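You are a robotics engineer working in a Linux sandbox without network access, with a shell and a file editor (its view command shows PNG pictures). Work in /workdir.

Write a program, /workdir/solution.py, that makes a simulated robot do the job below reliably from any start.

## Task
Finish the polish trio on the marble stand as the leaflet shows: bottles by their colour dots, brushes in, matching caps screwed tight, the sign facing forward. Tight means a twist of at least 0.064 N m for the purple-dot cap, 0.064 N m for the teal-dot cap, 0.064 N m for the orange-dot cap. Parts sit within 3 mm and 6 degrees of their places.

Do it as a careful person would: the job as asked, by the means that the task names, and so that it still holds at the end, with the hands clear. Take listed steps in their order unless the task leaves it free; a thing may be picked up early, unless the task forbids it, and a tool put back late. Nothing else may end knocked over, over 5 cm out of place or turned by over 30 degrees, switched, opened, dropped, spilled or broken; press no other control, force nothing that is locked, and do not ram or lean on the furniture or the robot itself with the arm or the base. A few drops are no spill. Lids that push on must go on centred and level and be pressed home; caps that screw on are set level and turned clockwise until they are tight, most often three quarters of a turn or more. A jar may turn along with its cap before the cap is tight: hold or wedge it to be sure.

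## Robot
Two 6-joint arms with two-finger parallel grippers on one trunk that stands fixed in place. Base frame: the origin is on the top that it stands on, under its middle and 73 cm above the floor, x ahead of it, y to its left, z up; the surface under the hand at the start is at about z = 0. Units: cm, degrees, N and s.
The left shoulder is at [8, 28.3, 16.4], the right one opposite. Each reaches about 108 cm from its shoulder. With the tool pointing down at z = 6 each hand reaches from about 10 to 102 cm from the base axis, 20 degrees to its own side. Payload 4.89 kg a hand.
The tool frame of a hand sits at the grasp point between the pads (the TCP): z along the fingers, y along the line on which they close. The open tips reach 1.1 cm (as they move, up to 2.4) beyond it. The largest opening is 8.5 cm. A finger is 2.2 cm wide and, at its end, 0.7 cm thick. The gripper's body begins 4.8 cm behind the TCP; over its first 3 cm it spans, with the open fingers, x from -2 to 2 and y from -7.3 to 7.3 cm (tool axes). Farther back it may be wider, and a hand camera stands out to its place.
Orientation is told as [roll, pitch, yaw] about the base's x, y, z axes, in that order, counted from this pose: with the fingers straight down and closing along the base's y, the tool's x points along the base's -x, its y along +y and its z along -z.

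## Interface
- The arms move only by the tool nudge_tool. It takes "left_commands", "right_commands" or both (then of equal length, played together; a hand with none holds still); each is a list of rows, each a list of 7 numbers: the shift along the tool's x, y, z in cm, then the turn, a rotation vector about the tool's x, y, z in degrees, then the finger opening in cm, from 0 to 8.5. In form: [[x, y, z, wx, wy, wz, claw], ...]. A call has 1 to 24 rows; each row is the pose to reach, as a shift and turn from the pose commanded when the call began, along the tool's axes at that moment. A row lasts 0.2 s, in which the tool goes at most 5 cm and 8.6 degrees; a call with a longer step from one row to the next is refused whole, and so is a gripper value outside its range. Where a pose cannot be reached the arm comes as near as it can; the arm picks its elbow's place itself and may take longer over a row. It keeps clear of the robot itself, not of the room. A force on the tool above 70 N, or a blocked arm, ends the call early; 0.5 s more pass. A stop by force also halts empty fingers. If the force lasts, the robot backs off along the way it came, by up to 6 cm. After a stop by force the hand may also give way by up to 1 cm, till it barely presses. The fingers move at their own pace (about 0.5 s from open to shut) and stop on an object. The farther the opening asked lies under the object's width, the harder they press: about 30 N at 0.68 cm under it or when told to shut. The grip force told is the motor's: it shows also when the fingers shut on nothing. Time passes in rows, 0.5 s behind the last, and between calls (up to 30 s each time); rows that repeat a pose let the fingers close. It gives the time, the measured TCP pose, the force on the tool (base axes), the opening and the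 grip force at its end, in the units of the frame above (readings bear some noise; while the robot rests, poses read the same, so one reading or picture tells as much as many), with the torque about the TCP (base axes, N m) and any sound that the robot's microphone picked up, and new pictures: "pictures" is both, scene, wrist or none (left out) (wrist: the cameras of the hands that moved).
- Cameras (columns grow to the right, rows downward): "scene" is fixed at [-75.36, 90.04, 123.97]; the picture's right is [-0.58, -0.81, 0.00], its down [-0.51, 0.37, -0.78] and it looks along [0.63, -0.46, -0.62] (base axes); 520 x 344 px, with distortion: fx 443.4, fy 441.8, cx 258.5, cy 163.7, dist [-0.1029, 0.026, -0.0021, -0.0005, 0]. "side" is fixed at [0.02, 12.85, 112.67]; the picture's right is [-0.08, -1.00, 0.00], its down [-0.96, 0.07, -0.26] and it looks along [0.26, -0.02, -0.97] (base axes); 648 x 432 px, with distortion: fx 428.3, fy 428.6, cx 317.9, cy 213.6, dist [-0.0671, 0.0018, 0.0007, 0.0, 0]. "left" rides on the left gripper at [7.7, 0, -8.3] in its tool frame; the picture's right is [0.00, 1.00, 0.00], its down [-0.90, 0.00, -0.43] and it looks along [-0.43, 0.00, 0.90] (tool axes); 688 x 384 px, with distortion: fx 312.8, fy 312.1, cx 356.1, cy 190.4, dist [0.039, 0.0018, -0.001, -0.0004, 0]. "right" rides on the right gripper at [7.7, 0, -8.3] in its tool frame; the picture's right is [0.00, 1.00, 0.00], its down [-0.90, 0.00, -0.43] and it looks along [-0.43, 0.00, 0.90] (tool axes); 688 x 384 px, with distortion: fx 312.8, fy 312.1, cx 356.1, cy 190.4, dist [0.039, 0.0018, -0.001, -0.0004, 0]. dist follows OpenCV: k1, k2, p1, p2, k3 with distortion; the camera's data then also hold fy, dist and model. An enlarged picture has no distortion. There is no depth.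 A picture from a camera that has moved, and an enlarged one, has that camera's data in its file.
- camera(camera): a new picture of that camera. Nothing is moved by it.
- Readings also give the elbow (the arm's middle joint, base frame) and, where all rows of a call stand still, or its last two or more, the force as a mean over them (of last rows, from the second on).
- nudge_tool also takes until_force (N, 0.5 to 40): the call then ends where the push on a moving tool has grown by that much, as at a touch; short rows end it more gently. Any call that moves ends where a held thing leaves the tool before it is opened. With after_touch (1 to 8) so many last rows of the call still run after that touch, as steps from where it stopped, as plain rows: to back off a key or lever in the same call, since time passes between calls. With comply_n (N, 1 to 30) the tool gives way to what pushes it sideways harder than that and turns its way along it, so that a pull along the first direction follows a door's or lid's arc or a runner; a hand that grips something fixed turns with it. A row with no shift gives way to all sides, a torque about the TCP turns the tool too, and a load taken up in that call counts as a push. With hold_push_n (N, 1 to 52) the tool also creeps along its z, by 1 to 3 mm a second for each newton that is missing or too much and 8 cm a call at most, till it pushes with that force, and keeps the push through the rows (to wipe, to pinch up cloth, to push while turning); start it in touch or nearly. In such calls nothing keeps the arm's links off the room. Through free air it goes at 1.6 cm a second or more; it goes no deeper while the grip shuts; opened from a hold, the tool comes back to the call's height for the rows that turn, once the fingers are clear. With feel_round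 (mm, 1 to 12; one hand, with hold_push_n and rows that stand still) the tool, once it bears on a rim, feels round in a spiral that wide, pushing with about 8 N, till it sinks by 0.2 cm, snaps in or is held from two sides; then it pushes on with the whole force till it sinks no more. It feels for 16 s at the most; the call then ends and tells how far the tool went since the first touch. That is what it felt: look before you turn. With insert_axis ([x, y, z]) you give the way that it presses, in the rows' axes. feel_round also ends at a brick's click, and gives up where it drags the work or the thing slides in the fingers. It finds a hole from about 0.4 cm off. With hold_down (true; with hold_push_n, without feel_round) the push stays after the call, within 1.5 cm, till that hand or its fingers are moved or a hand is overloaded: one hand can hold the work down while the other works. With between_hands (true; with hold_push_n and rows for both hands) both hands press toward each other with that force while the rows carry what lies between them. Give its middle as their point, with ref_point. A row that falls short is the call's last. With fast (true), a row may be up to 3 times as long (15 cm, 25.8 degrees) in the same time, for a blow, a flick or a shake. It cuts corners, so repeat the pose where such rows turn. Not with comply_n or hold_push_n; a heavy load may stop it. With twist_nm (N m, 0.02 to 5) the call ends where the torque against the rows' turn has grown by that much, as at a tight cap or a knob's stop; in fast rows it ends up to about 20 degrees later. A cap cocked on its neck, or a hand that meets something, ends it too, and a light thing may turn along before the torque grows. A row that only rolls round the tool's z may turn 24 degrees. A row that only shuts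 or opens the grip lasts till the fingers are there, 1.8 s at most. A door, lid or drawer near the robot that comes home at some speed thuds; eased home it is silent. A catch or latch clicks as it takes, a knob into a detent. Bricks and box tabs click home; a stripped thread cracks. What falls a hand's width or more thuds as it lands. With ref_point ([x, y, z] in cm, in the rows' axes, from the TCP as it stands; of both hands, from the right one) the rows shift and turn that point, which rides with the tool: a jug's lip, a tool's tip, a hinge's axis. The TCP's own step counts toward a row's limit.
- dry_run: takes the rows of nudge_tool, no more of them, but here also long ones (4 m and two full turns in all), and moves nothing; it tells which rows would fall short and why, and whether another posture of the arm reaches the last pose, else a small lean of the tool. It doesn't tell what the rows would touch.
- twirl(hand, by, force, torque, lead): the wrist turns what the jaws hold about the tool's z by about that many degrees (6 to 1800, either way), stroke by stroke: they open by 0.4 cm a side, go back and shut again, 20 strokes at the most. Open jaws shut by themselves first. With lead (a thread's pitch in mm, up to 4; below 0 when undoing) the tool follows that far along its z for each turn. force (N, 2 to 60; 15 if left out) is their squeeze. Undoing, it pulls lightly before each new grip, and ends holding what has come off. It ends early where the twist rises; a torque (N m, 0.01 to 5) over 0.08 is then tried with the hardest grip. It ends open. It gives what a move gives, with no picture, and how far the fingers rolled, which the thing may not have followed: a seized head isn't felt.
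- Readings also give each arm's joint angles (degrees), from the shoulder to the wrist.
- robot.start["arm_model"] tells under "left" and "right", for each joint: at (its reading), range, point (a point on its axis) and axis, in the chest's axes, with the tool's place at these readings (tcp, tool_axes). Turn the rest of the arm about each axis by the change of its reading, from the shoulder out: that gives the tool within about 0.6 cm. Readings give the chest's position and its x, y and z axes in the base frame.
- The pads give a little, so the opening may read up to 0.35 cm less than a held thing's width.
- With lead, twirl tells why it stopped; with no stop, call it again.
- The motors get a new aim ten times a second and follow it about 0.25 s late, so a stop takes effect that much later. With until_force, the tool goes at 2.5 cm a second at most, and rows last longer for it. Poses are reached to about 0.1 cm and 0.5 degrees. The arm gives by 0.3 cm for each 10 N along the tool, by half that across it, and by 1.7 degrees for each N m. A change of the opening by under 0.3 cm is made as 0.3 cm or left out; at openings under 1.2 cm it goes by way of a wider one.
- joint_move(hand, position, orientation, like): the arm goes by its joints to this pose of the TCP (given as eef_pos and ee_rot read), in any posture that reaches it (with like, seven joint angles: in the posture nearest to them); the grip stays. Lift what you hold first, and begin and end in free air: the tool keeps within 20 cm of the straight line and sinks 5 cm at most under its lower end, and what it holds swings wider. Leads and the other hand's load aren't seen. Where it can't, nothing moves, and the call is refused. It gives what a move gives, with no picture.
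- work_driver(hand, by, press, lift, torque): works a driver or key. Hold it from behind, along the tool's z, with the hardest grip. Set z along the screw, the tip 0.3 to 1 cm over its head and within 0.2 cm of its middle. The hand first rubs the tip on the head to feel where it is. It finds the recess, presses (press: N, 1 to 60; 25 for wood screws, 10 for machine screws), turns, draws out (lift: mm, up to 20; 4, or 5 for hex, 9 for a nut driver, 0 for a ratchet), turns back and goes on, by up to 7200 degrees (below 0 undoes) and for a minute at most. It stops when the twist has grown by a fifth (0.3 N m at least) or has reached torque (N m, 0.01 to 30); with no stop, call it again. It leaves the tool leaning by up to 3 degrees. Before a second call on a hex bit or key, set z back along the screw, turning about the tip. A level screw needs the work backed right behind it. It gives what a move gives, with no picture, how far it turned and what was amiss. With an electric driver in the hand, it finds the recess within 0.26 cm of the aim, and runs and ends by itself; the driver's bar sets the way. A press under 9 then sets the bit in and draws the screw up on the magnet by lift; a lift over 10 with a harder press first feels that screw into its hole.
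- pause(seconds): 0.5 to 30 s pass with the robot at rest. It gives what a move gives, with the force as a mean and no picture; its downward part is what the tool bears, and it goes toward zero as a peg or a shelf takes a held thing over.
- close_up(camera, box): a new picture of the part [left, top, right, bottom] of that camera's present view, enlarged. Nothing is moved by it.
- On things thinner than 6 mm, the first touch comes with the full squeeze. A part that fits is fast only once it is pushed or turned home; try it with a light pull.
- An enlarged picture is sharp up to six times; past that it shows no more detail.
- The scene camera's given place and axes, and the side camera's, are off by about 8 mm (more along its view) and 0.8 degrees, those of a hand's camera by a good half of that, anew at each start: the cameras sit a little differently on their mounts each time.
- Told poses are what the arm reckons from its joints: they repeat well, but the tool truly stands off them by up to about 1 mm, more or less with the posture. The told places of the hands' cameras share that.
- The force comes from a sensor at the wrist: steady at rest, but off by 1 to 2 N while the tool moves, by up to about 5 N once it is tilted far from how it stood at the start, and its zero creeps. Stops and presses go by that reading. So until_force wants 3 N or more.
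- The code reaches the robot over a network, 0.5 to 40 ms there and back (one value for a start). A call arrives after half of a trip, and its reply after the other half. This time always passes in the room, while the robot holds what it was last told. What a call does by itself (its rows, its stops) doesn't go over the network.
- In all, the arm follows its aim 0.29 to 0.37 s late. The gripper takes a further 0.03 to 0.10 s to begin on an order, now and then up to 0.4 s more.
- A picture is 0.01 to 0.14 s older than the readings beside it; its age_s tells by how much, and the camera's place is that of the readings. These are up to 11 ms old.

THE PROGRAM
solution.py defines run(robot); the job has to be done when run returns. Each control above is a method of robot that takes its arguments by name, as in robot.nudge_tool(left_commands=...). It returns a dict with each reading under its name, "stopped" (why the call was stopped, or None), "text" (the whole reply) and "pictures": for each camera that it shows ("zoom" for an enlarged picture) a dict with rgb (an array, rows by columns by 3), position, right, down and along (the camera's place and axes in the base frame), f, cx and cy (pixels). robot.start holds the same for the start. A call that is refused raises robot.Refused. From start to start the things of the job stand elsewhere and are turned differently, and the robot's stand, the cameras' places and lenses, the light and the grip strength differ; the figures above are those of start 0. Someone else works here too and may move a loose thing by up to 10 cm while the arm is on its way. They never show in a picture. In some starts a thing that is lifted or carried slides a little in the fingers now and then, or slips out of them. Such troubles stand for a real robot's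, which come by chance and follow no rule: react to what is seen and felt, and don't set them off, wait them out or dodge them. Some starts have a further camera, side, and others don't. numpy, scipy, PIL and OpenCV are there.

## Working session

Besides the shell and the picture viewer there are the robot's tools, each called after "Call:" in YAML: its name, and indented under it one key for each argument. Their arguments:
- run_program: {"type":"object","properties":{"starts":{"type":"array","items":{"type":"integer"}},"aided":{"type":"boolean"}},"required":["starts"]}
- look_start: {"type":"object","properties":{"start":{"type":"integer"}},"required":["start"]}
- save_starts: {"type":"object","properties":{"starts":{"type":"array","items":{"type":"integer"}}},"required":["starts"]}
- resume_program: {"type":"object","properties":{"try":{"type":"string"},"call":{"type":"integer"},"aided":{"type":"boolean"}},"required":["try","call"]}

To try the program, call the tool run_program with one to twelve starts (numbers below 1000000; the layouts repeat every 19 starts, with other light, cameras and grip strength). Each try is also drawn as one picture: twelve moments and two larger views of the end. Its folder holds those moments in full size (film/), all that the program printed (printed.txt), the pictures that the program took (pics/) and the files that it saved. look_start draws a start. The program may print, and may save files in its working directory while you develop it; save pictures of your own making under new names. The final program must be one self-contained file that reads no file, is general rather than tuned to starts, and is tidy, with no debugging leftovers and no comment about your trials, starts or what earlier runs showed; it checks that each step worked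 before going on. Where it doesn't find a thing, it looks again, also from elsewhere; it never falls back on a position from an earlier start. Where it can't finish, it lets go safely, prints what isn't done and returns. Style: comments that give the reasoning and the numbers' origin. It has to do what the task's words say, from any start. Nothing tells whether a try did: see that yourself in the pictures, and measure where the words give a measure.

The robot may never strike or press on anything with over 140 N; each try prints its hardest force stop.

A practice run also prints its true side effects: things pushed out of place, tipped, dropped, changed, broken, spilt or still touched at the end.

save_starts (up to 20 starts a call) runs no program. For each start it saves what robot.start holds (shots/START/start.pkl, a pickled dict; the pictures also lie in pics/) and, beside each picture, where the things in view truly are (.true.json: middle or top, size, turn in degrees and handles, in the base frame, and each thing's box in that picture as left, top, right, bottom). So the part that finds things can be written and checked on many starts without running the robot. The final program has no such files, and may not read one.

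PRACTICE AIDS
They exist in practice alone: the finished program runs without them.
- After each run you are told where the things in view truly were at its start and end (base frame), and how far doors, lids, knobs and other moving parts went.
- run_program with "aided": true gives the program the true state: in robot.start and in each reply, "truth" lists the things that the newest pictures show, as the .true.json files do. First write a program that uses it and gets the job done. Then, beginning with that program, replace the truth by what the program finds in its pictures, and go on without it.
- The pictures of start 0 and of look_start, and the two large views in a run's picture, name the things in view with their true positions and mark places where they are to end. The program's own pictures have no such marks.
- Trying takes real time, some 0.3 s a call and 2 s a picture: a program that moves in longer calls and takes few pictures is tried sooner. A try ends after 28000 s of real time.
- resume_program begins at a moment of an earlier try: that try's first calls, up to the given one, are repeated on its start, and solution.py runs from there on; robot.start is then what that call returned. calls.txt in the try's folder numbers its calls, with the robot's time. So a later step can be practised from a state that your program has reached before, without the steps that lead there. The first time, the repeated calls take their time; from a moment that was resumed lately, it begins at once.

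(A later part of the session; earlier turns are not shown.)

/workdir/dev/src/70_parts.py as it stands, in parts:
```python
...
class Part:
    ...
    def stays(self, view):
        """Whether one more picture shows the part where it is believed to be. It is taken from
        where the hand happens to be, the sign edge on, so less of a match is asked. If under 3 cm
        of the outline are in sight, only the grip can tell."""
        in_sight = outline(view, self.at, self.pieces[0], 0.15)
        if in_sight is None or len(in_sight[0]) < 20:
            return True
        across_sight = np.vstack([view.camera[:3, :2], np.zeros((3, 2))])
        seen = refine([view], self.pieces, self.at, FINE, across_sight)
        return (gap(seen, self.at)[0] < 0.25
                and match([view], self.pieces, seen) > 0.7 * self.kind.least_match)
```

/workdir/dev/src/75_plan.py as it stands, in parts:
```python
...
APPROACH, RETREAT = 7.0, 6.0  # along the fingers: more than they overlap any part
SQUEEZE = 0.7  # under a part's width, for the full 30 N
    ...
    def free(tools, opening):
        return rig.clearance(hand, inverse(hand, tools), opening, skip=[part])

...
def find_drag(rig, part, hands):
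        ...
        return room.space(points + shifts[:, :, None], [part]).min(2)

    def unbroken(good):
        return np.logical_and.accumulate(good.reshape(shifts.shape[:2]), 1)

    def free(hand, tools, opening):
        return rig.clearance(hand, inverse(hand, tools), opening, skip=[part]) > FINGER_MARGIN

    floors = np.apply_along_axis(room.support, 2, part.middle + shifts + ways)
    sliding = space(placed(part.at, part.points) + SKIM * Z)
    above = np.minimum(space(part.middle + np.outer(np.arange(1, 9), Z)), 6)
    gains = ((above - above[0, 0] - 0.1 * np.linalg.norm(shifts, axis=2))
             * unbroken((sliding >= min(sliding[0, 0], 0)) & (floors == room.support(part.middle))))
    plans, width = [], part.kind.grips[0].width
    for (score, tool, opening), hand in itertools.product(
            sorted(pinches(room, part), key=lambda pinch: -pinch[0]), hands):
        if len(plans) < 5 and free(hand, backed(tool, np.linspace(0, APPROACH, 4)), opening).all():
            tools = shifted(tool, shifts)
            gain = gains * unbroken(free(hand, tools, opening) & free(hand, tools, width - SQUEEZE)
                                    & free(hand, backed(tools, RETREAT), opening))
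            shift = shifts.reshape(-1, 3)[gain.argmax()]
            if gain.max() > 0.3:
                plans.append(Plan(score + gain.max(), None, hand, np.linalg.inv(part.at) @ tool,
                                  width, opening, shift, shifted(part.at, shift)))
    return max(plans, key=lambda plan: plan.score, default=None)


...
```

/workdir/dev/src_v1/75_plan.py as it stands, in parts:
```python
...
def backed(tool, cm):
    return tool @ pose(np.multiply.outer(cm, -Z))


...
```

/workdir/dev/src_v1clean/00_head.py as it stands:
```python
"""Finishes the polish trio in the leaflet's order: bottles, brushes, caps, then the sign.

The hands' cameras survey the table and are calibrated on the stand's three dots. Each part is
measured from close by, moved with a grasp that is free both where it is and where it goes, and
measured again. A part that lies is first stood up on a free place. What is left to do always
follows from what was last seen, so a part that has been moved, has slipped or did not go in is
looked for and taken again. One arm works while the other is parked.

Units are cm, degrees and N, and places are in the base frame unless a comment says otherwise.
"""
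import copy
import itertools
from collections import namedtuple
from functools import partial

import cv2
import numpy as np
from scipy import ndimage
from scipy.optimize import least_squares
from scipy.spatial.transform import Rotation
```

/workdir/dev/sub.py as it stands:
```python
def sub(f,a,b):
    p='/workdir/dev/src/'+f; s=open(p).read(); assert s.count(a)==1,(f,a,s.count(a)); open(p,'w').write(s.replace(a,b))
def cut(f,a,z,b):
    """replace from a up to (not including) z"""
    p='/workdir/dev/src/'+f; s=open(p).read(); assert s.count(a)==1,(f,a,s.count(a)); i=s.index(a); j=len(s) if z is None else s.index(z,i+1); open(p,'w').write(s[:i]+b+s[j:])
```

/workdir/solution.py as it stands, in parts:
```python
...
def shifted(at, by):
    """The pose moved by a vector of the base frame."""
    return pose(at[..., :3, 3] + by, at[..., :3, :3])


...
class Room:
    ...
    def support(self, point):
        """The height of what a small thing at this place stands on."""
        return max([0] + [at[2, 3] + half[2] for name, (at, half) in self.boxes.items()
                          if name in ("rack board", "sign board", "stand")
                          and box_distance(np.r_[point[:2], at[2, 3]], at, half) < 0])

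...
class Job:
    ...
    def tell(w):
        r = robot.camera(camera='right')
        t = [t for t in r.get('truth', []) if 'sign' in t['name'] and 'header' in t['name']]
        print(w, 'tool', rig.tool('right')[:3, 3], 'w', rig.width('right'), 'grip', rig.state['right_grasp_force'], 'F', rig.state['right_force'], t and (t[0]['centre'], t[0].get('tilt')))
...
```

```bash
cd /workdir/dev; python3 - <<'E'
from sub import *
sub('75_plan.py','''    floors = np.apply_along_axis(room.support, 2, part.middle + shifts + ways)
''','''    floors = np.apply_along_axis(room.support, 3, part.middle + shifts[:, :, None] + ways[::2, 0])
    level = (floors == room.support(part.middle)).all(2)
''')
sub('75_plan.py','''             * unbroken((sliding >= min(sliding[0, 0], 0)) & (floors == room.support(part.middle))))
''','''             * unbroken(level & (sliding >= min(sliding[0, 0], 0))))
''')
sub('75_plan.py','''            tools = shifted(tool, shifts)
            gain = gains * unbroken(free(hand, tools, opening) & free(hand, tools, width - SQUEEZE)
                                    & free(hand, backed(tools, RETREAT), opening))
''','''            # The tips reach further as they shut, and the part may stop them anywhere.
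            tools, widths = shifted(tool, shifts), np.linspace(width - SQUEEZE, opening, 5)
            gain = gains * unbroken(np.all([free(hand, tools, each) for each in widths], 0)
                                    & free(hand, backed(tools, RETREAT), opening))
''')
cut('70_parts.py','''        """Whether one more picture shows''','''        in_sight = outline''','''        """Whether one more picture shows the part where it is believed to be. It is taken from
        where the hand happens to be, so less of a match is asked. If under 3 cm of the outline are
        in sight, as when the sign is seen edge on, only the grip can tell."""
''')
sub('00_head.py','''measured again. A part that lies is first stood up on a free place. What is left to do always
follows from what was last seen, so a part that has been moved, has slipped or did not go in is
looked for and taken again. One arm works while the other is parked.
''','''measured again. A part that lies is first stood up on a free place, and one that leaves no room for
a grasp is dragged clear. What is left to do always follows from what was last seen, so a part that
has been moved, has slipped or did not go in is looked for and taken again. One arm works while the
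other is parked.
''')
E
./build.sh; awk 'length>100' ../solution.py; python3 -m pyflakes ../solution.py 2>/dev/null; cd ..; for s in "8 29 33 52 109 175" "250 337 69 105 208 360"; do OMP_NUM_THREADS=1 timeout 560 python3 dev/mc.py $s > /tmp/mc_$(echo $s|cut -d' ' -f1).txt 2>&1 & done; wait; cat /tmp/mc_8.txt /tmp/mc_250.txt | cut -c1-230
```

```text
2066 ../solution.py
8 L8 purple cap [ 34.22 -22.16   1.6 ] tilt91 rack [4.06 2.63] views [16, 14] capp:dragl 45/45 o2.7 side3.0 8s | capp:lay l 15/0 o2.0 10s | capp:stanl 45/45 o2.0 3s | capp:seatl 0/0 o2.0 2s
29 L10 purple cap [ 40.01 -19.95   1.59] tilt90 rack [7.36 3.86] views [25, 28] capp:dragl 15/15 o2.9 side1.5 11s | capp:lay l 30/0 o2.0 12s | capp:stanl 60/30 o2.0 4s | capp:seatl 0/0 o2.0 1s
33 L14 orange cap [ 41.55 -23.49   1.6 ] tilt91 rack [ 6.87 -2.56] views [20, 22] capo:dragl 15/15 o2.9 side2.5 8s | capo:lay l 15/0 o2.0 9s | capo:stanl 45/45 o2.0 4s | capo:seatl 0/0 o2.0 2s
52 L14 purple cap [ 41.98 -17.64   1.59] tilt90 rack [7.15 3.3 ] views [16, 17] capp:dragl 0/0 o1.2 side1.5 9s | capp:lay l 15/15 o2.0 side0.5 11s | capp:stanr 52/38 o2.0 4s | capp:seatr 0/0 o2.0 2s
109 L14 purple cap [ 42.15 -17.93   1.59] tilt90 rack [7.33 3.01] views [22, 23] capp:dragl 0/0 o1.8 side1.5 9s | capp:lay l 17/8 o1.2 side0.5 12s | capp:stanr 52/38 o2.0 4s | capp:seatr 0/0 o2.0 2s
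175 L4 purple cap [ 38.91 -24.56   1.58] tilt90 rack [3.65 0.33] views [30, 30] capp:dragl 45/45 o2.7 side2.5 10s | capp:stanr 45/45 o2.0 side0.5 3s | capp:seatr 0/0 o2.0 2s
250 L3 orange cap [ 35.96 -30.42   1.6 ] tilt91 rack [ 2.01 -3.77] views [38, 36] capo:dragl 15/15 o2.9 side1.0 8s | capo:lay l 15/0 o2.0 11s | capo:stanl 45/45 o2.0 4s | capo:seatl 0/0 o2.0 2s
337 L14 purple cap [ 40.82 -23.05   1.59] tilt90 rack [ 6.13 -2.14] views [11, 12] capp:dragl 15/15 o1.5 side1.5 7s | capp:dragl 15/15 o2.6 side1.0 8s | capp:lay l 17/8 o2.0 side0.5 11s | capp:stanr 52/38 o2.0 4s | capp:seatr 0/0 
69 L12 orange cap [  6.16 -31.59   1.  ] tilt91 rack [-27.43  -8.53] views [3, 0] capo:dragl 30/30 o2.9 side3.0 8s | capo:stanl 61/30 o2.0 2s | capo:seatl 0/0 o2.0 1s
105 L10 orange cap [ 13.47 -35.27   0.99] tilt90 rack [-19.57 -10.76] views [6, 0] capo:dragl 30/30 o2.8 side3.5 10s | capo:lay l 7/8 o2.0 7s | capo:stanl 38/53 o2.0 3s | capo:seatl 0/0 o2.0 1s
208 L18 orange bottle [8.02 0.57 2.65] tilt0 rack [-25.61  24.  ] views [17, 15] boto:dragl 15/15 o1.6 side5.5 6s | boto:seatl 0/0 o2.0 1s
360 L18 orange bottle [ 5.99 -4.92  2.65] tilt0 rack [-27.79  18.56] views [15, 5] boto:dragl 15/15 o0.9 side4.0 6s | boto:seatl 23/23 o2.0 1s
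```

```bash
cd /workdir; cp solution.py dev/v2_clean.py; rm -rf dev/src_v2; cp -r dev/src dev/src_v2; grep -c "DEV ONLY\|_work" solution.py
```

```text
0
```

Call:
run_program:
  starts: [1026,1027,1028,1029,1030,1031,1032,1033,1034,1035]

```text
start 1026: the program ran to its end; ended at 1574 s after 631 calls; force stops 0; side effects: none; picture: runs/032_start1026/film.png
truly, at the start (base frame, cm): open polish bottle middle [37.3, 9.6, 3.1], turned -32.0 degrees; polish brush middle [37.6, -21.4, 4.4], turned -87.0 degrees; open polish bottle middle [31.5, 22.3, 3.3], turned 110.0 degrees; polish brush middle [37.9, -25.6, 4.4], turned -87.0 degrees; open polish bottle middle [15.3, 12.0, 2.7], turned -84.0 degrees; polish brush middle [38.1, -29.8, 4.4], turned -87.0 degrees; header sign middle [41.1, 18.4, 6.4], turned -85.0 degrees; purple-dot cap middle [28.2, -16.2, 1.0], turned 113.0 degrees; teal-dot cap middle [26.1, -26.3, 2.5], turned -87.0 degrees; orange-dot cap middle [26.4, -39.9, 1.0], turned -130.0 degrees; leaflet middle [58.6, -7.1, 13.3], turned -88.0 degrees; swatch stick middle [39.9, 34.8, 1.8], turned -89.0 degrees; swatch stick middle [36.3, 34.8, 1.8], turned -90.0 degrees; swatch stick middle [32.6, 34.8, 1.8], turned -91.0 degrees; swatch stick middle [29.4, 34.8, 1.8], turned -89.0 degrees; stick rest middle [31.0, 35.0, 0.8], turned -90.0 degrees
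truly, at the end (base frame, cm): open polish bottle middle [29.7, 0.7, 4.1], turned 2.0 degrees; polish brush middle [29.8, 0.7, 5.3], turned -91.0 degrees; open polish bottle middle [29.8, -5.0, 4.1], turned 91.0 degrees; polish brush middle [29.8, -10.5, 5.3], turned -81.0 degrees; open polish bottle middle [29.8, -10.5, 4.1], turned -89.0 degrees; header sign middle [33.7, -5.0, 7.2], turned -89.0 degrees; purple-dot cap middle [29.7, 0.7, 7.5], turned 108.0 degrees; teal-dot cap middle [29.8, -5.0, 7.5], turned 94.0 degrees; orange-dot cap middle [29.8, -10.5, 7.5], turned -128.0 degrees
Trying again: the brush: it came to rest 3.9 cm too high
Trying again: the brush: it came to rest 3.6 cm too high
The polish trio is finished.

start 1027: the program ran to its end; ended at 1899 s after 809 calls; force stops 0; side effects: none; picture: runs/032_start1027/film.png
truly, at the start (base frame, cm): open polish bottle middle [28.6, 12.3, 3.3], turned -81.0 degrees; polish brush middle [38.5, -21.3, 4.4], turned -90.0 degrees; open polish bottle middle [26.9, 23.6, 3.3], turned -175.0 degrees; polish brush middle [38.5, -25.5, 4.4], turned -90.0 degrees; open polish bottle middle [21.7, 10.6, 3.3], turned -155.0 degrees; polish brush middle [38.5, -29.7, 4.4], turned -90.0 degrees; header sign middle [35.5, 16.4, 6.4], turned -89.0 degrees; purple-dot cap middle [35.5, -16.4, 1.3], turned 146.0 degrees; teal-dot cap middle [19.3, -17.0, 1.0], turned -96.0 degrees; orange-dot cap middle [26.6, -38.3, 1.0], turned 78.0 degrees; leaflet middle [56.6, -0.8, 13.3], turned -86.0 degrees; leaflet middle [58.4, 56.5, 13.3], turned -90.0 degrees; knurled knob middle [38.5, 47.5, 0.7], turned -90.0 degrees; brush rack middle [33.5, -25.5, 2.9], turned -90.0 degrees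; marble bottle stand middle [31.0, -5.0, 1.4], turned -90.0 degrees; swatch stick middle [39.9, 34.8, 1.8], turned -89.0 degrees
truly, at the end (base frame, cm): open polish bottle middle [29.6, 0.8, 4.1], turned -96.0 degrees; polish brush middle [29.6, 0.8, 5.3], turned -51.0 degrees; open polish bottle middle [28.9, -4.7, 4.1], turned 173.0 degrees; polish brush middle [28.2, -10.3, 5.3], turned -50.0 degrees; open polish bottle middle [28.2, -10.3, 4.1], turned 173.0 degrees; polish brush middle [28.8, -4.7, 5.3], turned -95.0 degrees; header sign middle [32.7, -5.2, 7.2], turned -97.0 degrees; purple-dot cap middle [29.6, 0.8, 7.5], turned -52.0 degrees; teal-dot cap middle [28.9, -4.7, 7.5], turned -126.0 degrees; orange-dot cap middle [28.2, -10.3, 7.5], turned 158.0 degrees
Trying again: the orange cap is gone: the fingers shut to 1.26 cm, not 1.96 cm
Trying again: the stand has been moved
The polish trio is finished.

start 1028: the program ran to its end; ended at 1341 s after 548 calls; force stops 0; side effects: none; picture: runs/032_start1028/film.png
truly, at the start (base frame, cm): open polish bottle middle [31.2, 13.9, 3.3], turned 172.0 degrees; open polish bottle middle [33.5, 22.3, 3.3], turned -94.0 degrees; open polish bottle middle [18.3, 13.4, 2.7], turned 169.0 degrees; header sign middle [41.6, 18.4, 6.4], turned -88.0 degrees; purple-dot cap middle [34.6, -16.3, 1.0], turned 123.0 degrees; teal-dot cap middle [28.3, -27.5, 2.5], turned -83.0 degrees; orange-dot cap middle [7.8, -22.4, 1.0], turned -139.0 degrees; leaflet middle [59.3, -2.9, 13.3], turned -88.0 degrees; leaflet middle [58.3, 56.5, 13.3], turned -90.0 degrees; marble bottle stand middle [31.0, -5.0, 1.4], turned -90.0 degrees; brush rack middle [35.0, -26.7, 2.9], turned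 -83.0 degrees; spacer collar middle [41.0, 56.5, 0.5], turned -90.0 degrees; swatch stick middle [39.8, 34.8, 1.8], turned -89.0 degrees; swatch stick middle [36.2, 34.8, 1.8], turned -90.0 degrees; bottle board middle [34.6, 18.1, 1.3], turned -88.0 degrees
truly, at the end (base frame, cm): open polish bottle middle [30.0, 0.6, 4.1], turned -180.0 degrees; polish brush middle [30.1, 0.5, 5.3], turned -36.0 degrees; open polish bottle middle [30.0, -5.0, 4.1], turned -91.0 degrees; polish brush middle [29.9, -10.6, 5.3], turned -68.0 degrees; open polish bottle middle [29.9, -10.6, 4.1], turned 179.0 degrees; header sign middle [33.9, -4.9, 7.2], turned -90.0 degrees; purple-dot cap middle [30.0, 0.6, 7.5], turned -66.0 degrees; teal-dot cap middle [30.0, -5.0, 7.5], turned 98.0 degrees; orange-dot cap middle [29.9, -10.6, 7.5], turned -107.0 degrees
The polish trio is finished.

start 1029: the program ran to its end; ended at 1270 s after 550 calls; force stops 0; side effects: none; picture: runs/032_start1029/film.png
truly, at the start (base frame, cm): open polish bottle middle [37.8, 14.5, 3.3], turned 25.0 degrees; open polish bottle middle [35.3, 19.9, 3.3], turned -96.0 degrees; open polish bottle middle [21.9, 21.4, 2.7], turned -95.0 degrees; header sign middle [43.3, 15.8, 6.4], turned -90.0 degrees; purple-dot cap middle [32.1, -21.8, 2.5], turned -94.0 degrees; teal-dot cap middle [15.8, -23.3, 1.0], turned 103.0 degrees; orange-dot cap middle [31.0, -37.7, 1.0], turned 31.0 degrees; leaflet middle [58.9, -1.5, 13.3], turned -91.0 degrees; leaflet middle [58.4, 56.5, 13.3], turned -90.0 degrees; marble bottle stand middle [31.0, -5.0, 1.4], turned -90.0 degrees; brush rack middle [34.3, -26.5, 2.9], turned -94.0 degrees; knurled knob middle [38.5, 47.5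, 0.7], turned -90.0 degrees; spacer collar middle [41.0, 56.5, 0.5], turned -90.0 degrees; swatch stick middle [39.9, 34.8, 1.8], turned -89.0 degrees; swatch stick middle [36.3, 34.8, 1.8], turned -90.0 degrees; bottle board middle [36.3, 15.7, 1.3], turned -90.0 degrees
truly, at the end (base frame, cm): open polish bottle middle [29.9, 0.6, 4.1], turned 0.0 degrees; polish brush middle [30.0, 0.6, 5.3], turned -95.0 degrees; open polish bottle middle [30.0, -4.9, 4.1], turned -90.0 degrees; polish brush middle [30.0, -10.6, 5.3], turned -49.0 degrees; open polish bottle middle [30.0, -10.6, 4.1], turned -94.0 degrees; header sign middle [33.9, -5.0, 7.2], turned -91.0 degrees; purple-dot cap middle [29.9, 0.6, 7.5], turned 71.0 degrees; teal-dot cap middle [30.0, -4.9, 7.5], turned -120.0 degrees; orange-dot cap middle [30.0, -10.6, 7.5], turned -135.0 degrees
The polish trio is finished.

start 1030: the program ran to its end; ended at 1303 s after 553 calls; force stops 0; side effects: none; picture: runs/032_start1030/film.png
truly, at the start (base frame, cm): open polish bottle middle [37.1, 11.2, 3.3], turned -168.0 degrees; polish brush middle [41.0, -20.8, 4.4], turned -95.0 degrees; open polish bottle middle [38.1, 19.7, 3.3], turned 65.0 degrees; polish brush middle [40.6, -25.0, 4.4], turned -95.0 degrees; open polish bottle middle [9.2, 1.0, 2.7], turned 149.0 degrees; polish brush middle [40.2, -29.2, 4.4], turned -95.0 degrees; header sign middle [42.6, 16.4, 6.4], turned -97.0 degrees; purple-dot cap middle [37.1, -19.6, 1.6], turned 149.0 degrees; teal-dot cap middle [13.1, -24.2, 1.0], turned 22.0 degrees; orange-dot cap middle [23.3, -39.7, 1.0], turned -86.0 degrees; swatch stick middle [39.9, 34.8, 1.8], turned -89.0 degrees; swatch stick middle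 [36.3, 34.8, 1.8], turned -90.0 degrees; swatch stick middle [32.6, 34.8, 1.8], turned -91.0 degrees; leaflet middle [60.2, -15.7, 13.3], turned -84.0 degrees; swatch stick middle [29.4, 34.8, 1.8], turned -89.0 degrees; stick rest middle [31.0, 35.0, 0.8], turned -90.0 degrees
truly, at the end (base frame, cm): open polish bottle middle [29.9, 0.6, 4.1], turned 179.0 degrees; polish brush middle [29.9, 0.6, 5.3], turned -47.0 degrees; open polish bottle middle [29.9, -5.0, 4.1], turned -1.0 degrees; polish brush middle [29.9, -10.6, 5.3], turned -105.0 degrees; open polish bottle middle [29.9, -10.6, 4.1], turned 179.0 degrees; header sign middle [33.9, -5.0, 7.2], turned -90.0 degrees; purple-dot cap middle [29.9, 0.6, 7.5], turned -104.0 degrees; teal-dot cap middle [29.9, -5.0, 7.5], turned 104.0 degrees; orange-dot cap middle [29.9, -10.6, 7.5], turned -134.0 degrees
The polish trio is finished.

start 1031: the program ran to its end; ended at 1449 s after 598 calls; force stops 0; side effects: none; picture: runs/032_start1031/film.png
truly, at the start (base frame, cm): open polish bottle middle [28.7, 16.6, 3.3], turned -74.0 degrees; polish brush middle [29.8, -15.9, 4.4], turned -96.0 degrees; open polish bottle middle [23.5, 25.1, 3.3], turned 114.0 degrees; polish brush middle [29.4, -20.1, 4.4], turned -96.0 degrees; open polish bottle middle [22.2, 14.6, 3.3], turned 159.0 degrees; polish brush middle [28.9, -24.3, 4.4], turned -96.0 degrees; header sign middle [35.1, 21.6, 6.4], turned -82.0 degrees; purple-dot cap middle [22.4, -14.8, 2.5], turned -96.0 degrees; teal-dot cap middle [16.7, -16.6, 1.6], turned -126.0 degrees; orange-dot cap middle [25.4, -25.2, 1.6], turned -180.0 degrees; leaflet middle [56.9, -10.5, 13.3], turned -92.0 degrees; leaflet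 middle [58.4, 61.5, 13.3], turned -90.0 degrees; knurled knob middle [38.5, 52.5, 0.7], turned -90.0 degrees; spacer collar middle [41.0, 61.5, 0.5], turned -90.0 degrees; swatch stick middle [39.9, 39.8, 1.8], turned -89.0 degrees; swatch stick middle [36.3, 39.8, 1.8], turned -90.0 degrees
truly, at the end (base frame, cm): open polish bottle middle [29.9, 5.6, 4.1], turned -89.0 degrees; polish brush middle [30.0, 5.6, 5.3], turned -72.0 degrees; open polish bottle middle [30.0, -0.1, 4.1], turned 89.0 degrees; polish brush middle [30.0, -5.7, 5.3], turned -112.0 degrees; open polish bottle middle [30.0, -5.7, 4.1], turned 179.0 degrees; polish brush middle [30.0, -0.1, 5.3], turned -93.0 degrees; header sign middle [33.9, -0.1, 7.2], turned -90.0 degrees; purple-dot cap middle [29.9, 5.6, 7.5], turned 82.0 degrees; teal-dot cap middle [30.0, -0.1, 7.5], turned -99.0 degrees; orange-dot cap middle [30.0, -5.7, 7.5], turned 79.0 degrees
Trying again: the orange bottle is gone: the fingers shut to 2.2 cm, not 2.9 cm
The polish trio is finished.

start 1032: the program ran to its end; ended at 1343 s after 555 calls; force stops 0; side effects: none; picture: runs/032_start1032/film.png
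truly, at the start (base frame, cm): open polish bottle middle [31.5, 18.8, 3.3], turned -137.0 degrees; open polish bottle middle [28.1, 27.8, 3.3], turned -33.0 degrees; open polish bottle middle [12.2, 19.5, 2.7], turned -31.0 degrees; header sign middle [37.8, 24.7, 6.4], turned -95.0 degrees; purple-dot cap middle [37.3, 4.2, 1.0], turned 5.0 degrees; teal-dot cap middle [21.4, -16.1, 2.5], turned -108.0 degrees; orange-dot cap middle [16.2, -17.0, 1.3], turned 138.0 degrees; leaflet middle [53.4, 66.5, 13.3], turned -90.0 degrees; leaflet middle [55.1, 4.9, 13.3], turned -89.0 degrees; knurled knob middle [33.5, 57.5, 0.7], turned -90.0 degrees; spacer collar middle [36.0, 66.5, 0.5], turned -90.0 degrees; swatch stick middle [34.9, 44.8, 1.8], turned -89.0 degrees; swatch stick middle [31.3, 44.8, 1.8], turned -90.0 degrees; swatch stick middle [27.6, 44.8, 1.8], turned -91.0 degrees; marble bottle stand middle [26.0, 5.0, 1.4], turned -90.0 degrees; stick rest middle [26.0, 45.0, 0.8], turned -90.0 degrees
truly, at the end (base frame, cm): open polish bottle middle [25.1, 10.7, 4.1], turned 179.0 degrees; polish brush middle [25.0, 10.7, 5.3], turned -91.0 degrees; open polish bottle middle [25.1, 5.0, 4.1], turned -91.0 degrees; polish brush middle [25.0, -0.6, 5.3], turned -93.0 degrees; open polish bottle middle [25.0, -0.6, 4.1], turned -91.0 degrees; polish brush middle [25.0, 5.1, 5.3], turned -66.0 degrees; header sign middle [28.9, 5.1, 7.2], turned -90.0 degrees; purple-dot cap middle [25.1, 10.7, 7.5], turned 146.0 degrees; teal-dot cap middle [25.1, 5.0, 7.5], turned 71.0 degrees; orange-dot cap middle [25.0, -0.6, 7.5], turned 143.0 degrees
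The polish trio is finished.

start 1033: the program ran to its end; ended at 1518 s after 610 calls; force stops 0; side effects: none; picture: runs/032_start1033/film.png
truly, at the start (base frame, cm): open polish bottle middle [30.2, 8.8, 3.3], turned 153.0 degrees; polish brush middle [38.5, -21.3, 4.4], turned -90.0 degrees; open polish bottle middle [33.4, 19.0, 3.3], turned 13.0 degrees; polish brush middle [38.5, -25.5, 4.4], turned -90.0 degrees; open polish bottle middle [20.6, 12.3, 2.7], turned 123.0 degrees; polish brush middle [38.5, -29.7, 4.4], turned -90.0 degrees; header sign middle [41.7, 15.8, 6.4], turned -91.0 degrees; purple-dot cap middle [29.4, -15.5, 1.0], turned 90.0 degrees; teal-dot cap middle [24.0, -26.1, 1.6], turned 64.0 degrees; orange-dot cap middle [37.2, -38.8, 1.0], turned -80.0 degrees; leaflet middle [62.5, -5.5, 13.3], turned -89.0 degrees; swatch stick middle [39.9, 34.8, 1.8], turned -89.0 degrees; swatch stick middle [36.3, 34.8, 1.8], turned -90.0 degrees; bottle board middle [34.7, 15.9, 1.3], turned -91.0 degrees; swatch stick middle [32.6, 34.8, 1.8], turned -91.0 degrees; swatch stick middle [29.4, 34.8, 1.8], turned -89.0 degrees
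truly, at the end (base frame, cm): open polish bottle middle [30.0, 0.5, 4.1], turned -180.0 degrees; polish brush middle [30.0, 0.4, 5.3], turned -43.0 degrees; open polish bottle middle [29.9, -5.1, 4.1], turned 0.0 degrees; polish brush middle [30.0, -10.7, 5.3], turned -78.0 degrees; open polish bottle middle [30.0, -10.7, 4.1], turned 88.0 degrees; polish brush middle [30.0, -5.1, 5.3], turned -41.0 degrees; header sign middle [33.9, -5.1, 7.2], turned -90.0 degrees; purple-dot cap middle [30.0, 0.5, 7.5], turned 24.0 degrees; teal-dot cap middle [29.9, -5.1, 7.5], turned -144.0 degrees; orange-dot cap middle [30.0, -10.7, 7.5], turned -109.0 degrees
Trying again: the cap: no free way
The polish trio is finished.

start 1034: the program ran to its end; ended at 1614 s after 652 calls; force stops 0; side effects: none; picture: runs/032_start1034/film.png
truly, at the start (base frame, cm): open polish bottle middle [21.8, 17.5, 3.3], turned -14.0 degrees; polish brush middle [35.5, -20.8, 4.4], turned -100.0 degrees; open polish bottle middle [16.4, 30.2, 1.5], turned 35.0 degrees; polish brush middle [34.8, -24.9, 4.4], turned -100.0 degrees; open polish bottle middle [9.9, 25.4, 2.9], turned -33.0 degrees; polish brush middle [34.1, -29.0, 4.4], turned -100.0 degrees; header sign middle [29.3, 20.0, 6.4], turned -87.0 degrees; purple-dot cap middle [33.1, -17.1, 1.6], turned 62.0 degrees; teal-dot cap middle [14.8, -16.1, 1.0], turned -133.0 degrees; orange-dot cap middle [20.9, -25.6, 1.6], turned -8.0 degrees; leaflet middle [53.4, 61.5, 13.3], turned -90.0 degrees; knurled knob middle [33.5, 52.5, 0.7], turned -90.0 degrees; swatch stick middle [34.9, 39.8, 1.8], turned -89.0 degrees; swatch stick middle [31.3, 39.8, 1.8], turned -90.0 degrees; spacer collar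 middle [36.0, 61.5, 0.5], turned -90.0 degrees; swatch stick middle [27.6, 39.8, 1.8], turned -91.0 degrees
truly, at the end (base frame, cm): open polish bottle middle [25.0, 5.5, 4.1], turned -1.0 degrees; polish brush middle [25.0, 5.4, 5.3], turned -46.0 degrees; open polish bottle middle [25.0, -0.1, 4.1], turned 89.0 degrees; polish brush middle [25.0, -5.6, 5.3], turned -85.0 degrees; open polish bottle middle [25.0, -5.7, 4.1], turned -93.0 degrees; polish brush middle [25.0, -0.1, 5.3], turned -112.0 degrees; header sign middle [29.0, -0.1, 7.2], turned -90.0 degrees; purple-dot cap middle [25.0, 5.5, 7.5], turned -95.0 degrees; teal-dot cap middle [25.0, -0.1, 7.5], turned 16.0 degrees; orange-dot cap middle [25.0, -5.7, 7.5], turned -148.0 degrees
The polish trio is finished.

start 1035: the program ran to its end; ended at 1912 s after 973 calls; force stops 0; side effects: none; picture: runs/032_start1035/film.png
truly, at the start (base frame, cm): open polish bottle middle [28.9, 16.3, 3.3], turned -31.0 degrees; polish brush middle [33.5, -21.3, 4.4], turned -90.0 degrees; open polish bottle middle [31.5, 27.4, 1.5], turned -148.0 degrees; polish brush middle [33.5, -25.5, 4.4], turned -90.0 degrees; open polish bottle middle [13.3, 1.3, 2.7], turned -68.0 degrees; polish brush middle [33.5, -29.7, 4.4], turned -90.0 degrees; header sign middle [36.7, 15.3, 6.4], turned -100.0 degrees; purple-dot cap middle [28.1, -17.3, 1.4], turned 67.0 degrees; teal-dot cap middle [14.7, -32.3, 1.0], turned 55.0 degrees; orange-dot cap middle [27.3, -37.2, 1.0], turned -135.0 degrees; leaflet middle [54.9, -6.2, 13.3], turned -91.0 degrees; swatch stick middle [34.9, 34.8, 1.8], turned -89.0 degrees; swatch stick middle [29.1, 35.9, 1.8], turned -54.0 degrees; swatch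 stick middle [27.6, 34.8, 1.8], turned -91.0 degrees; bottle board middle [29.8, 16.5, 1.3], turned -100.0 degrees; leaflet middle [53.4, 56.5, 13.3], turned -90.0 degrees
truly, at the end (base frame, cm): open polish bottle middle [25.0, 0.5, 4.1], turned -90.0 degrees; polish brush middle [25.0, 0.5, 5.3], turned -90.0 degrees; open polish bottle middle [25.1, -5.1, 4.1], turned 1.0 degrees; polish brush middle [25.0, -10.7, 5.3], turned -90.0 degrees; open polish bottle middle [25.1, -10.7, 4.1], turned 1.0 degrees; polish brush middle [25.1, -5.1, 5.3], turned -75.0 degrees; header sign middle [36.7, 15.3, 6.4], turned -100.0 degrees; purple-dot cap middle [28.1, -17.3, 1.4], turned 71.0 degrees; teal-dot cap middle [14.7, -32.3, 1.0], turned 55.0 degrees; orange-dot cap middle [27.3, -37.2, 1.0], turned -135.0 degrees
Trying again: the teal bottle: the fingers met something
Trying again: the teal bottle: the fingers met something
Trying again: the teal bottle: the fingers met something
Trying again: the teal cap: the arm fell short
Trying again: the teal cap: the arm fell short
Trying again: the teal cap: the arm fell short
Trying again: the teal cap: the arm fell short
Trying again: the teal cap: the arm fell short
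Trying again: the teal cap: the arm fell short
Trying again: the teal cap: the arm fell short
Trying again: the teal cap: the arm fell short
Trying again: the teal cap: the arm fell short
Trying again: the teal cap: the arm fell short
Trying again: the teal cap: the arm fell short
Trying again: the teal cap: the arm fell short
Trying again: the teal cap: the arm fell short
Not done: the cap for the teal bottle; the cap for the orange bottle; the cap for the purple bottle; straightening the teal bottle; straightening the orange bottle; straightening the purple bottle; the sign; standing the sign upright
```

```bash
cd /workdir; ls runs | tail -15; wc -l dev/src/*; cat runs/032_start1035/printed.txt
```

```text
029_start9
030_start12
030_start13
030_start17
031_start17
032_start1026
032_start1027
032_start1028
032_start1029
032_start1030
032_start1031
032_start1032
032_start1033
032_start1034
032_start1035
    22 dev/src/00_head.py
    21 dev/src/05_dims.py
   106 dev/src/10_geometry.py
   110 dev/src/20_arm.py
    96 dev/src/30_room.py
   195 dev/src/40_rig.py
   118 dev/src/50_view.py
    66 dev/src/55_stand.py
    92 dev/src/60_survey.py
   110 dev/src/65_fit.py
   173 dev/src/70_parts.py
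   235 dev/src/75_plan.py
   305 dev/src/80_scout.py
   198 dev/src/85_handler.py
   219 dev/src/90_job.py
  2066 total
Trying again: the teal bottle: the fingers met something
Trying again: the teal bottle: the fingers met something
Trying again: the teal bottle: the fingers met something
Trying again: the teal cap: the arm fell short
Trying again: the teal cap: the arm fell short
Trying again: the teal cap: the arm fell short
Trying again: the teal cap: the arm fell short
Trying again: the teal cap: the arm fell short
Trying again: the teal cap: the arm fell short
Trying again: the teal cap: the arm fell short
Trying again: the teal cap: the arm fell short
Trying again: the teal cap: the arm fell short
Trying again: the teal cap: the arm fell short
Trying again: the teal cap: the arm fell short
Trying again: the teal cap: the arm fell short
Trying again: the teal cap: the arm fell short
Not done: the cap for the teal bottle; the cap for the orange bottle; the cap for the purple bottle; straightening the teal bottle; straightening the orange bottle; straightening the purple bottle; the sign; standing the sign upright
```

```bash
cd /workdir; cat runs/032_start1035/calls.txt | cut -c1-200 | tail -150; ls runs/032_start1035
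```

```text
824 1639.2 s close_up
825 1642.5 s nudge_tool
826 1642.5 s close_up
827 1644.7 s nudge_tool
828 1644.7 s close_up
829 1647.9 s nudge_tool
830 1647.9 s close_up
831 1650.9 s nudge_tool
832 1651.0 s close_up
833 1659.2 s nudge_tool
834 1664.3 s nudge_tool
835 1664.3 s close_up
836 1669.2 s nudge_tool
837 1670.0 s nudge_tool
838 1670.8 s nudge_tool
839 1671.5 s nudge_tool
840 1672.5 s nudge_tool
841 1674.3 s nudge_tool
842 1676.6 s nudge_tool
843 1676.6 s close_up
844 1679.9 s nudge_tool
845 1679.9 s close_up
846 1682.5 s nudge_tool
847 1682.5 s close_up
848 1690.5 s nudge_tool
849 1695.9 s nudge_tool
850 1697.3 s nudge_tool
851 1697.3 s close_up
852 1702.2 s nudge_tool
853 1703.0 s nudge_tool
854 1703.8 s nudge_tool
855 1704.6 s nudge_tool
856 1705.6 s nudge_tool
857 1707.3 s nudge_tool
858 1709.6 s nudge_tool
859 1709.6 s close_up
860 1712.9 s nudge_tool
861 1712.9 s close_up
862 1715.5 s nudge_tool
863 1715.5 s close_up
864 1723.5 s nudge_tool
865 1729.0 s nudge_tool
866 1730.2 s nudge_tool
867 1730.2 s close_up
868 1735.0 s nudge_tool
869 1735.8 s nudge_tool
870 1736.6 s nudge_tool
871 1737.4 s nudge_tool
872 1738.4 s nudge_tool
873 1740.2 s nudge_tool
874 1742.5 s nudge_tool
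875 1742.5 s close_up
876 1745.7 s nudge_tool
877 1745.7 s close_up
878 1748.4 s nudge_tool
879 1748.4 s close_up
880 1754.5 s nudge_tool
881 1756.3 s nudge_tool
882 1756.3 s camera
883 1758.4 s nudge_tool
884 1758.4 s camera
885 1761.6 s nudge_tool
886 1761.6 s camera
887 1763.3 s nudge_tool
888 1763.3 s camera
889 1767.8 s nudge_tool
890 1771.7 s nudge_tool
891 1771.7 s camera
892 1773.5 s nudge_tool
893 1773.5 s camera
894 1776.8 s nudge_tool
895 1776.8 s camera
896 1778.5 s nudge_tool
897 1778.5 s camera
898 1781.2 s nudge_tool
899 1781.2 s close_up
900 1784.6 s nudge_tool
901 1784.7 s close_up
902 1787.9 s nudge_tool
903 1787.9 s close_up
904 1790.5 s nudge_tool
905 1790.5 s close_up
906 1793.6 s nudge_tool
907 1793.6 s close_up
908 1797.7 s nudge_tool
909 1797.7 s close_up
910 1801.2 s nudge_tool
911 1801.2 s close_up
912 1804.4 s nudge_tool
913 1804.4 s close_up
914 1809.9 s nudge_tool
915 1811.3 s nudge_tool
916 1811.3 s close_up
917 1815.2 s nudge_tool
918 1815.2 s close_up
919 1818.4 s nudge_tool
920 1818.5 s close_up
921 1825.0 s nudge_tool
922 1825.8 s nudge_tool
923 1831.7 s nudge_tool
924 1832.9 s nudge_tool
925 1832.9 s close_up
926 1836.1 s nudge_tool
927 1836.2 s close_up
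928 1838.4 s nudge_tool
929 1838.4 s close_up
930 1844.6 s nudge_tool
931 1844.6 s close_up
932 1847.8 s nudge_tool
933 1847.8 s close_up
934 1849.7 s nudge_tool
935 1849.7 s close_up
936 1852.0 s nudge_tool
937 1852.0 s close_up
938 1855.0 s nudge_tool
939 1855.0 s close_up
940 1860.3 s nudge_tool
941 1860.3 s close_up
942 1863.0 s nudge_tool
943 1863.0 s close_up
944 1866.3 s nudge_tool
945 1866.3 s close_up
946 1869.5 s nudge_tool
947 1869.5 s close_up
948 1872.2 s nudge_tool
949 1872.2 s close_up
950 1875.2 s nudge_tool
951 1875.2 s close_up
952 1878.5 s nudge_tool
953 1878.5 s close_up
954 1881.0 s nudge_tool
955 1881.0 s close_up
956 1884.2 s nudge_tool
957 1884.2 s close_up
958 1887.3 s nudge_tool
959 1887.3 s close_up
960 1889.4 s nudge_tool
961 1889.4 s close_up
962 1892.4 s nudge_tool
963 1892.4 s close_up
964 1895.7 s nudge_tool
965 1895.7 s close_up
966 1897.9 s nudge_tool
967 1897.9 s close_up
968 1901.2 s nudge_tool
969 1901.2 s close_up
970 1904.2 s nudge_tool
971 1904.2 s close_up
972 1910.8 s nudge_tool
973 1912.2 s nudge_tool
calls.txt
film
film.png
pics
printed.txt
solution.py
```

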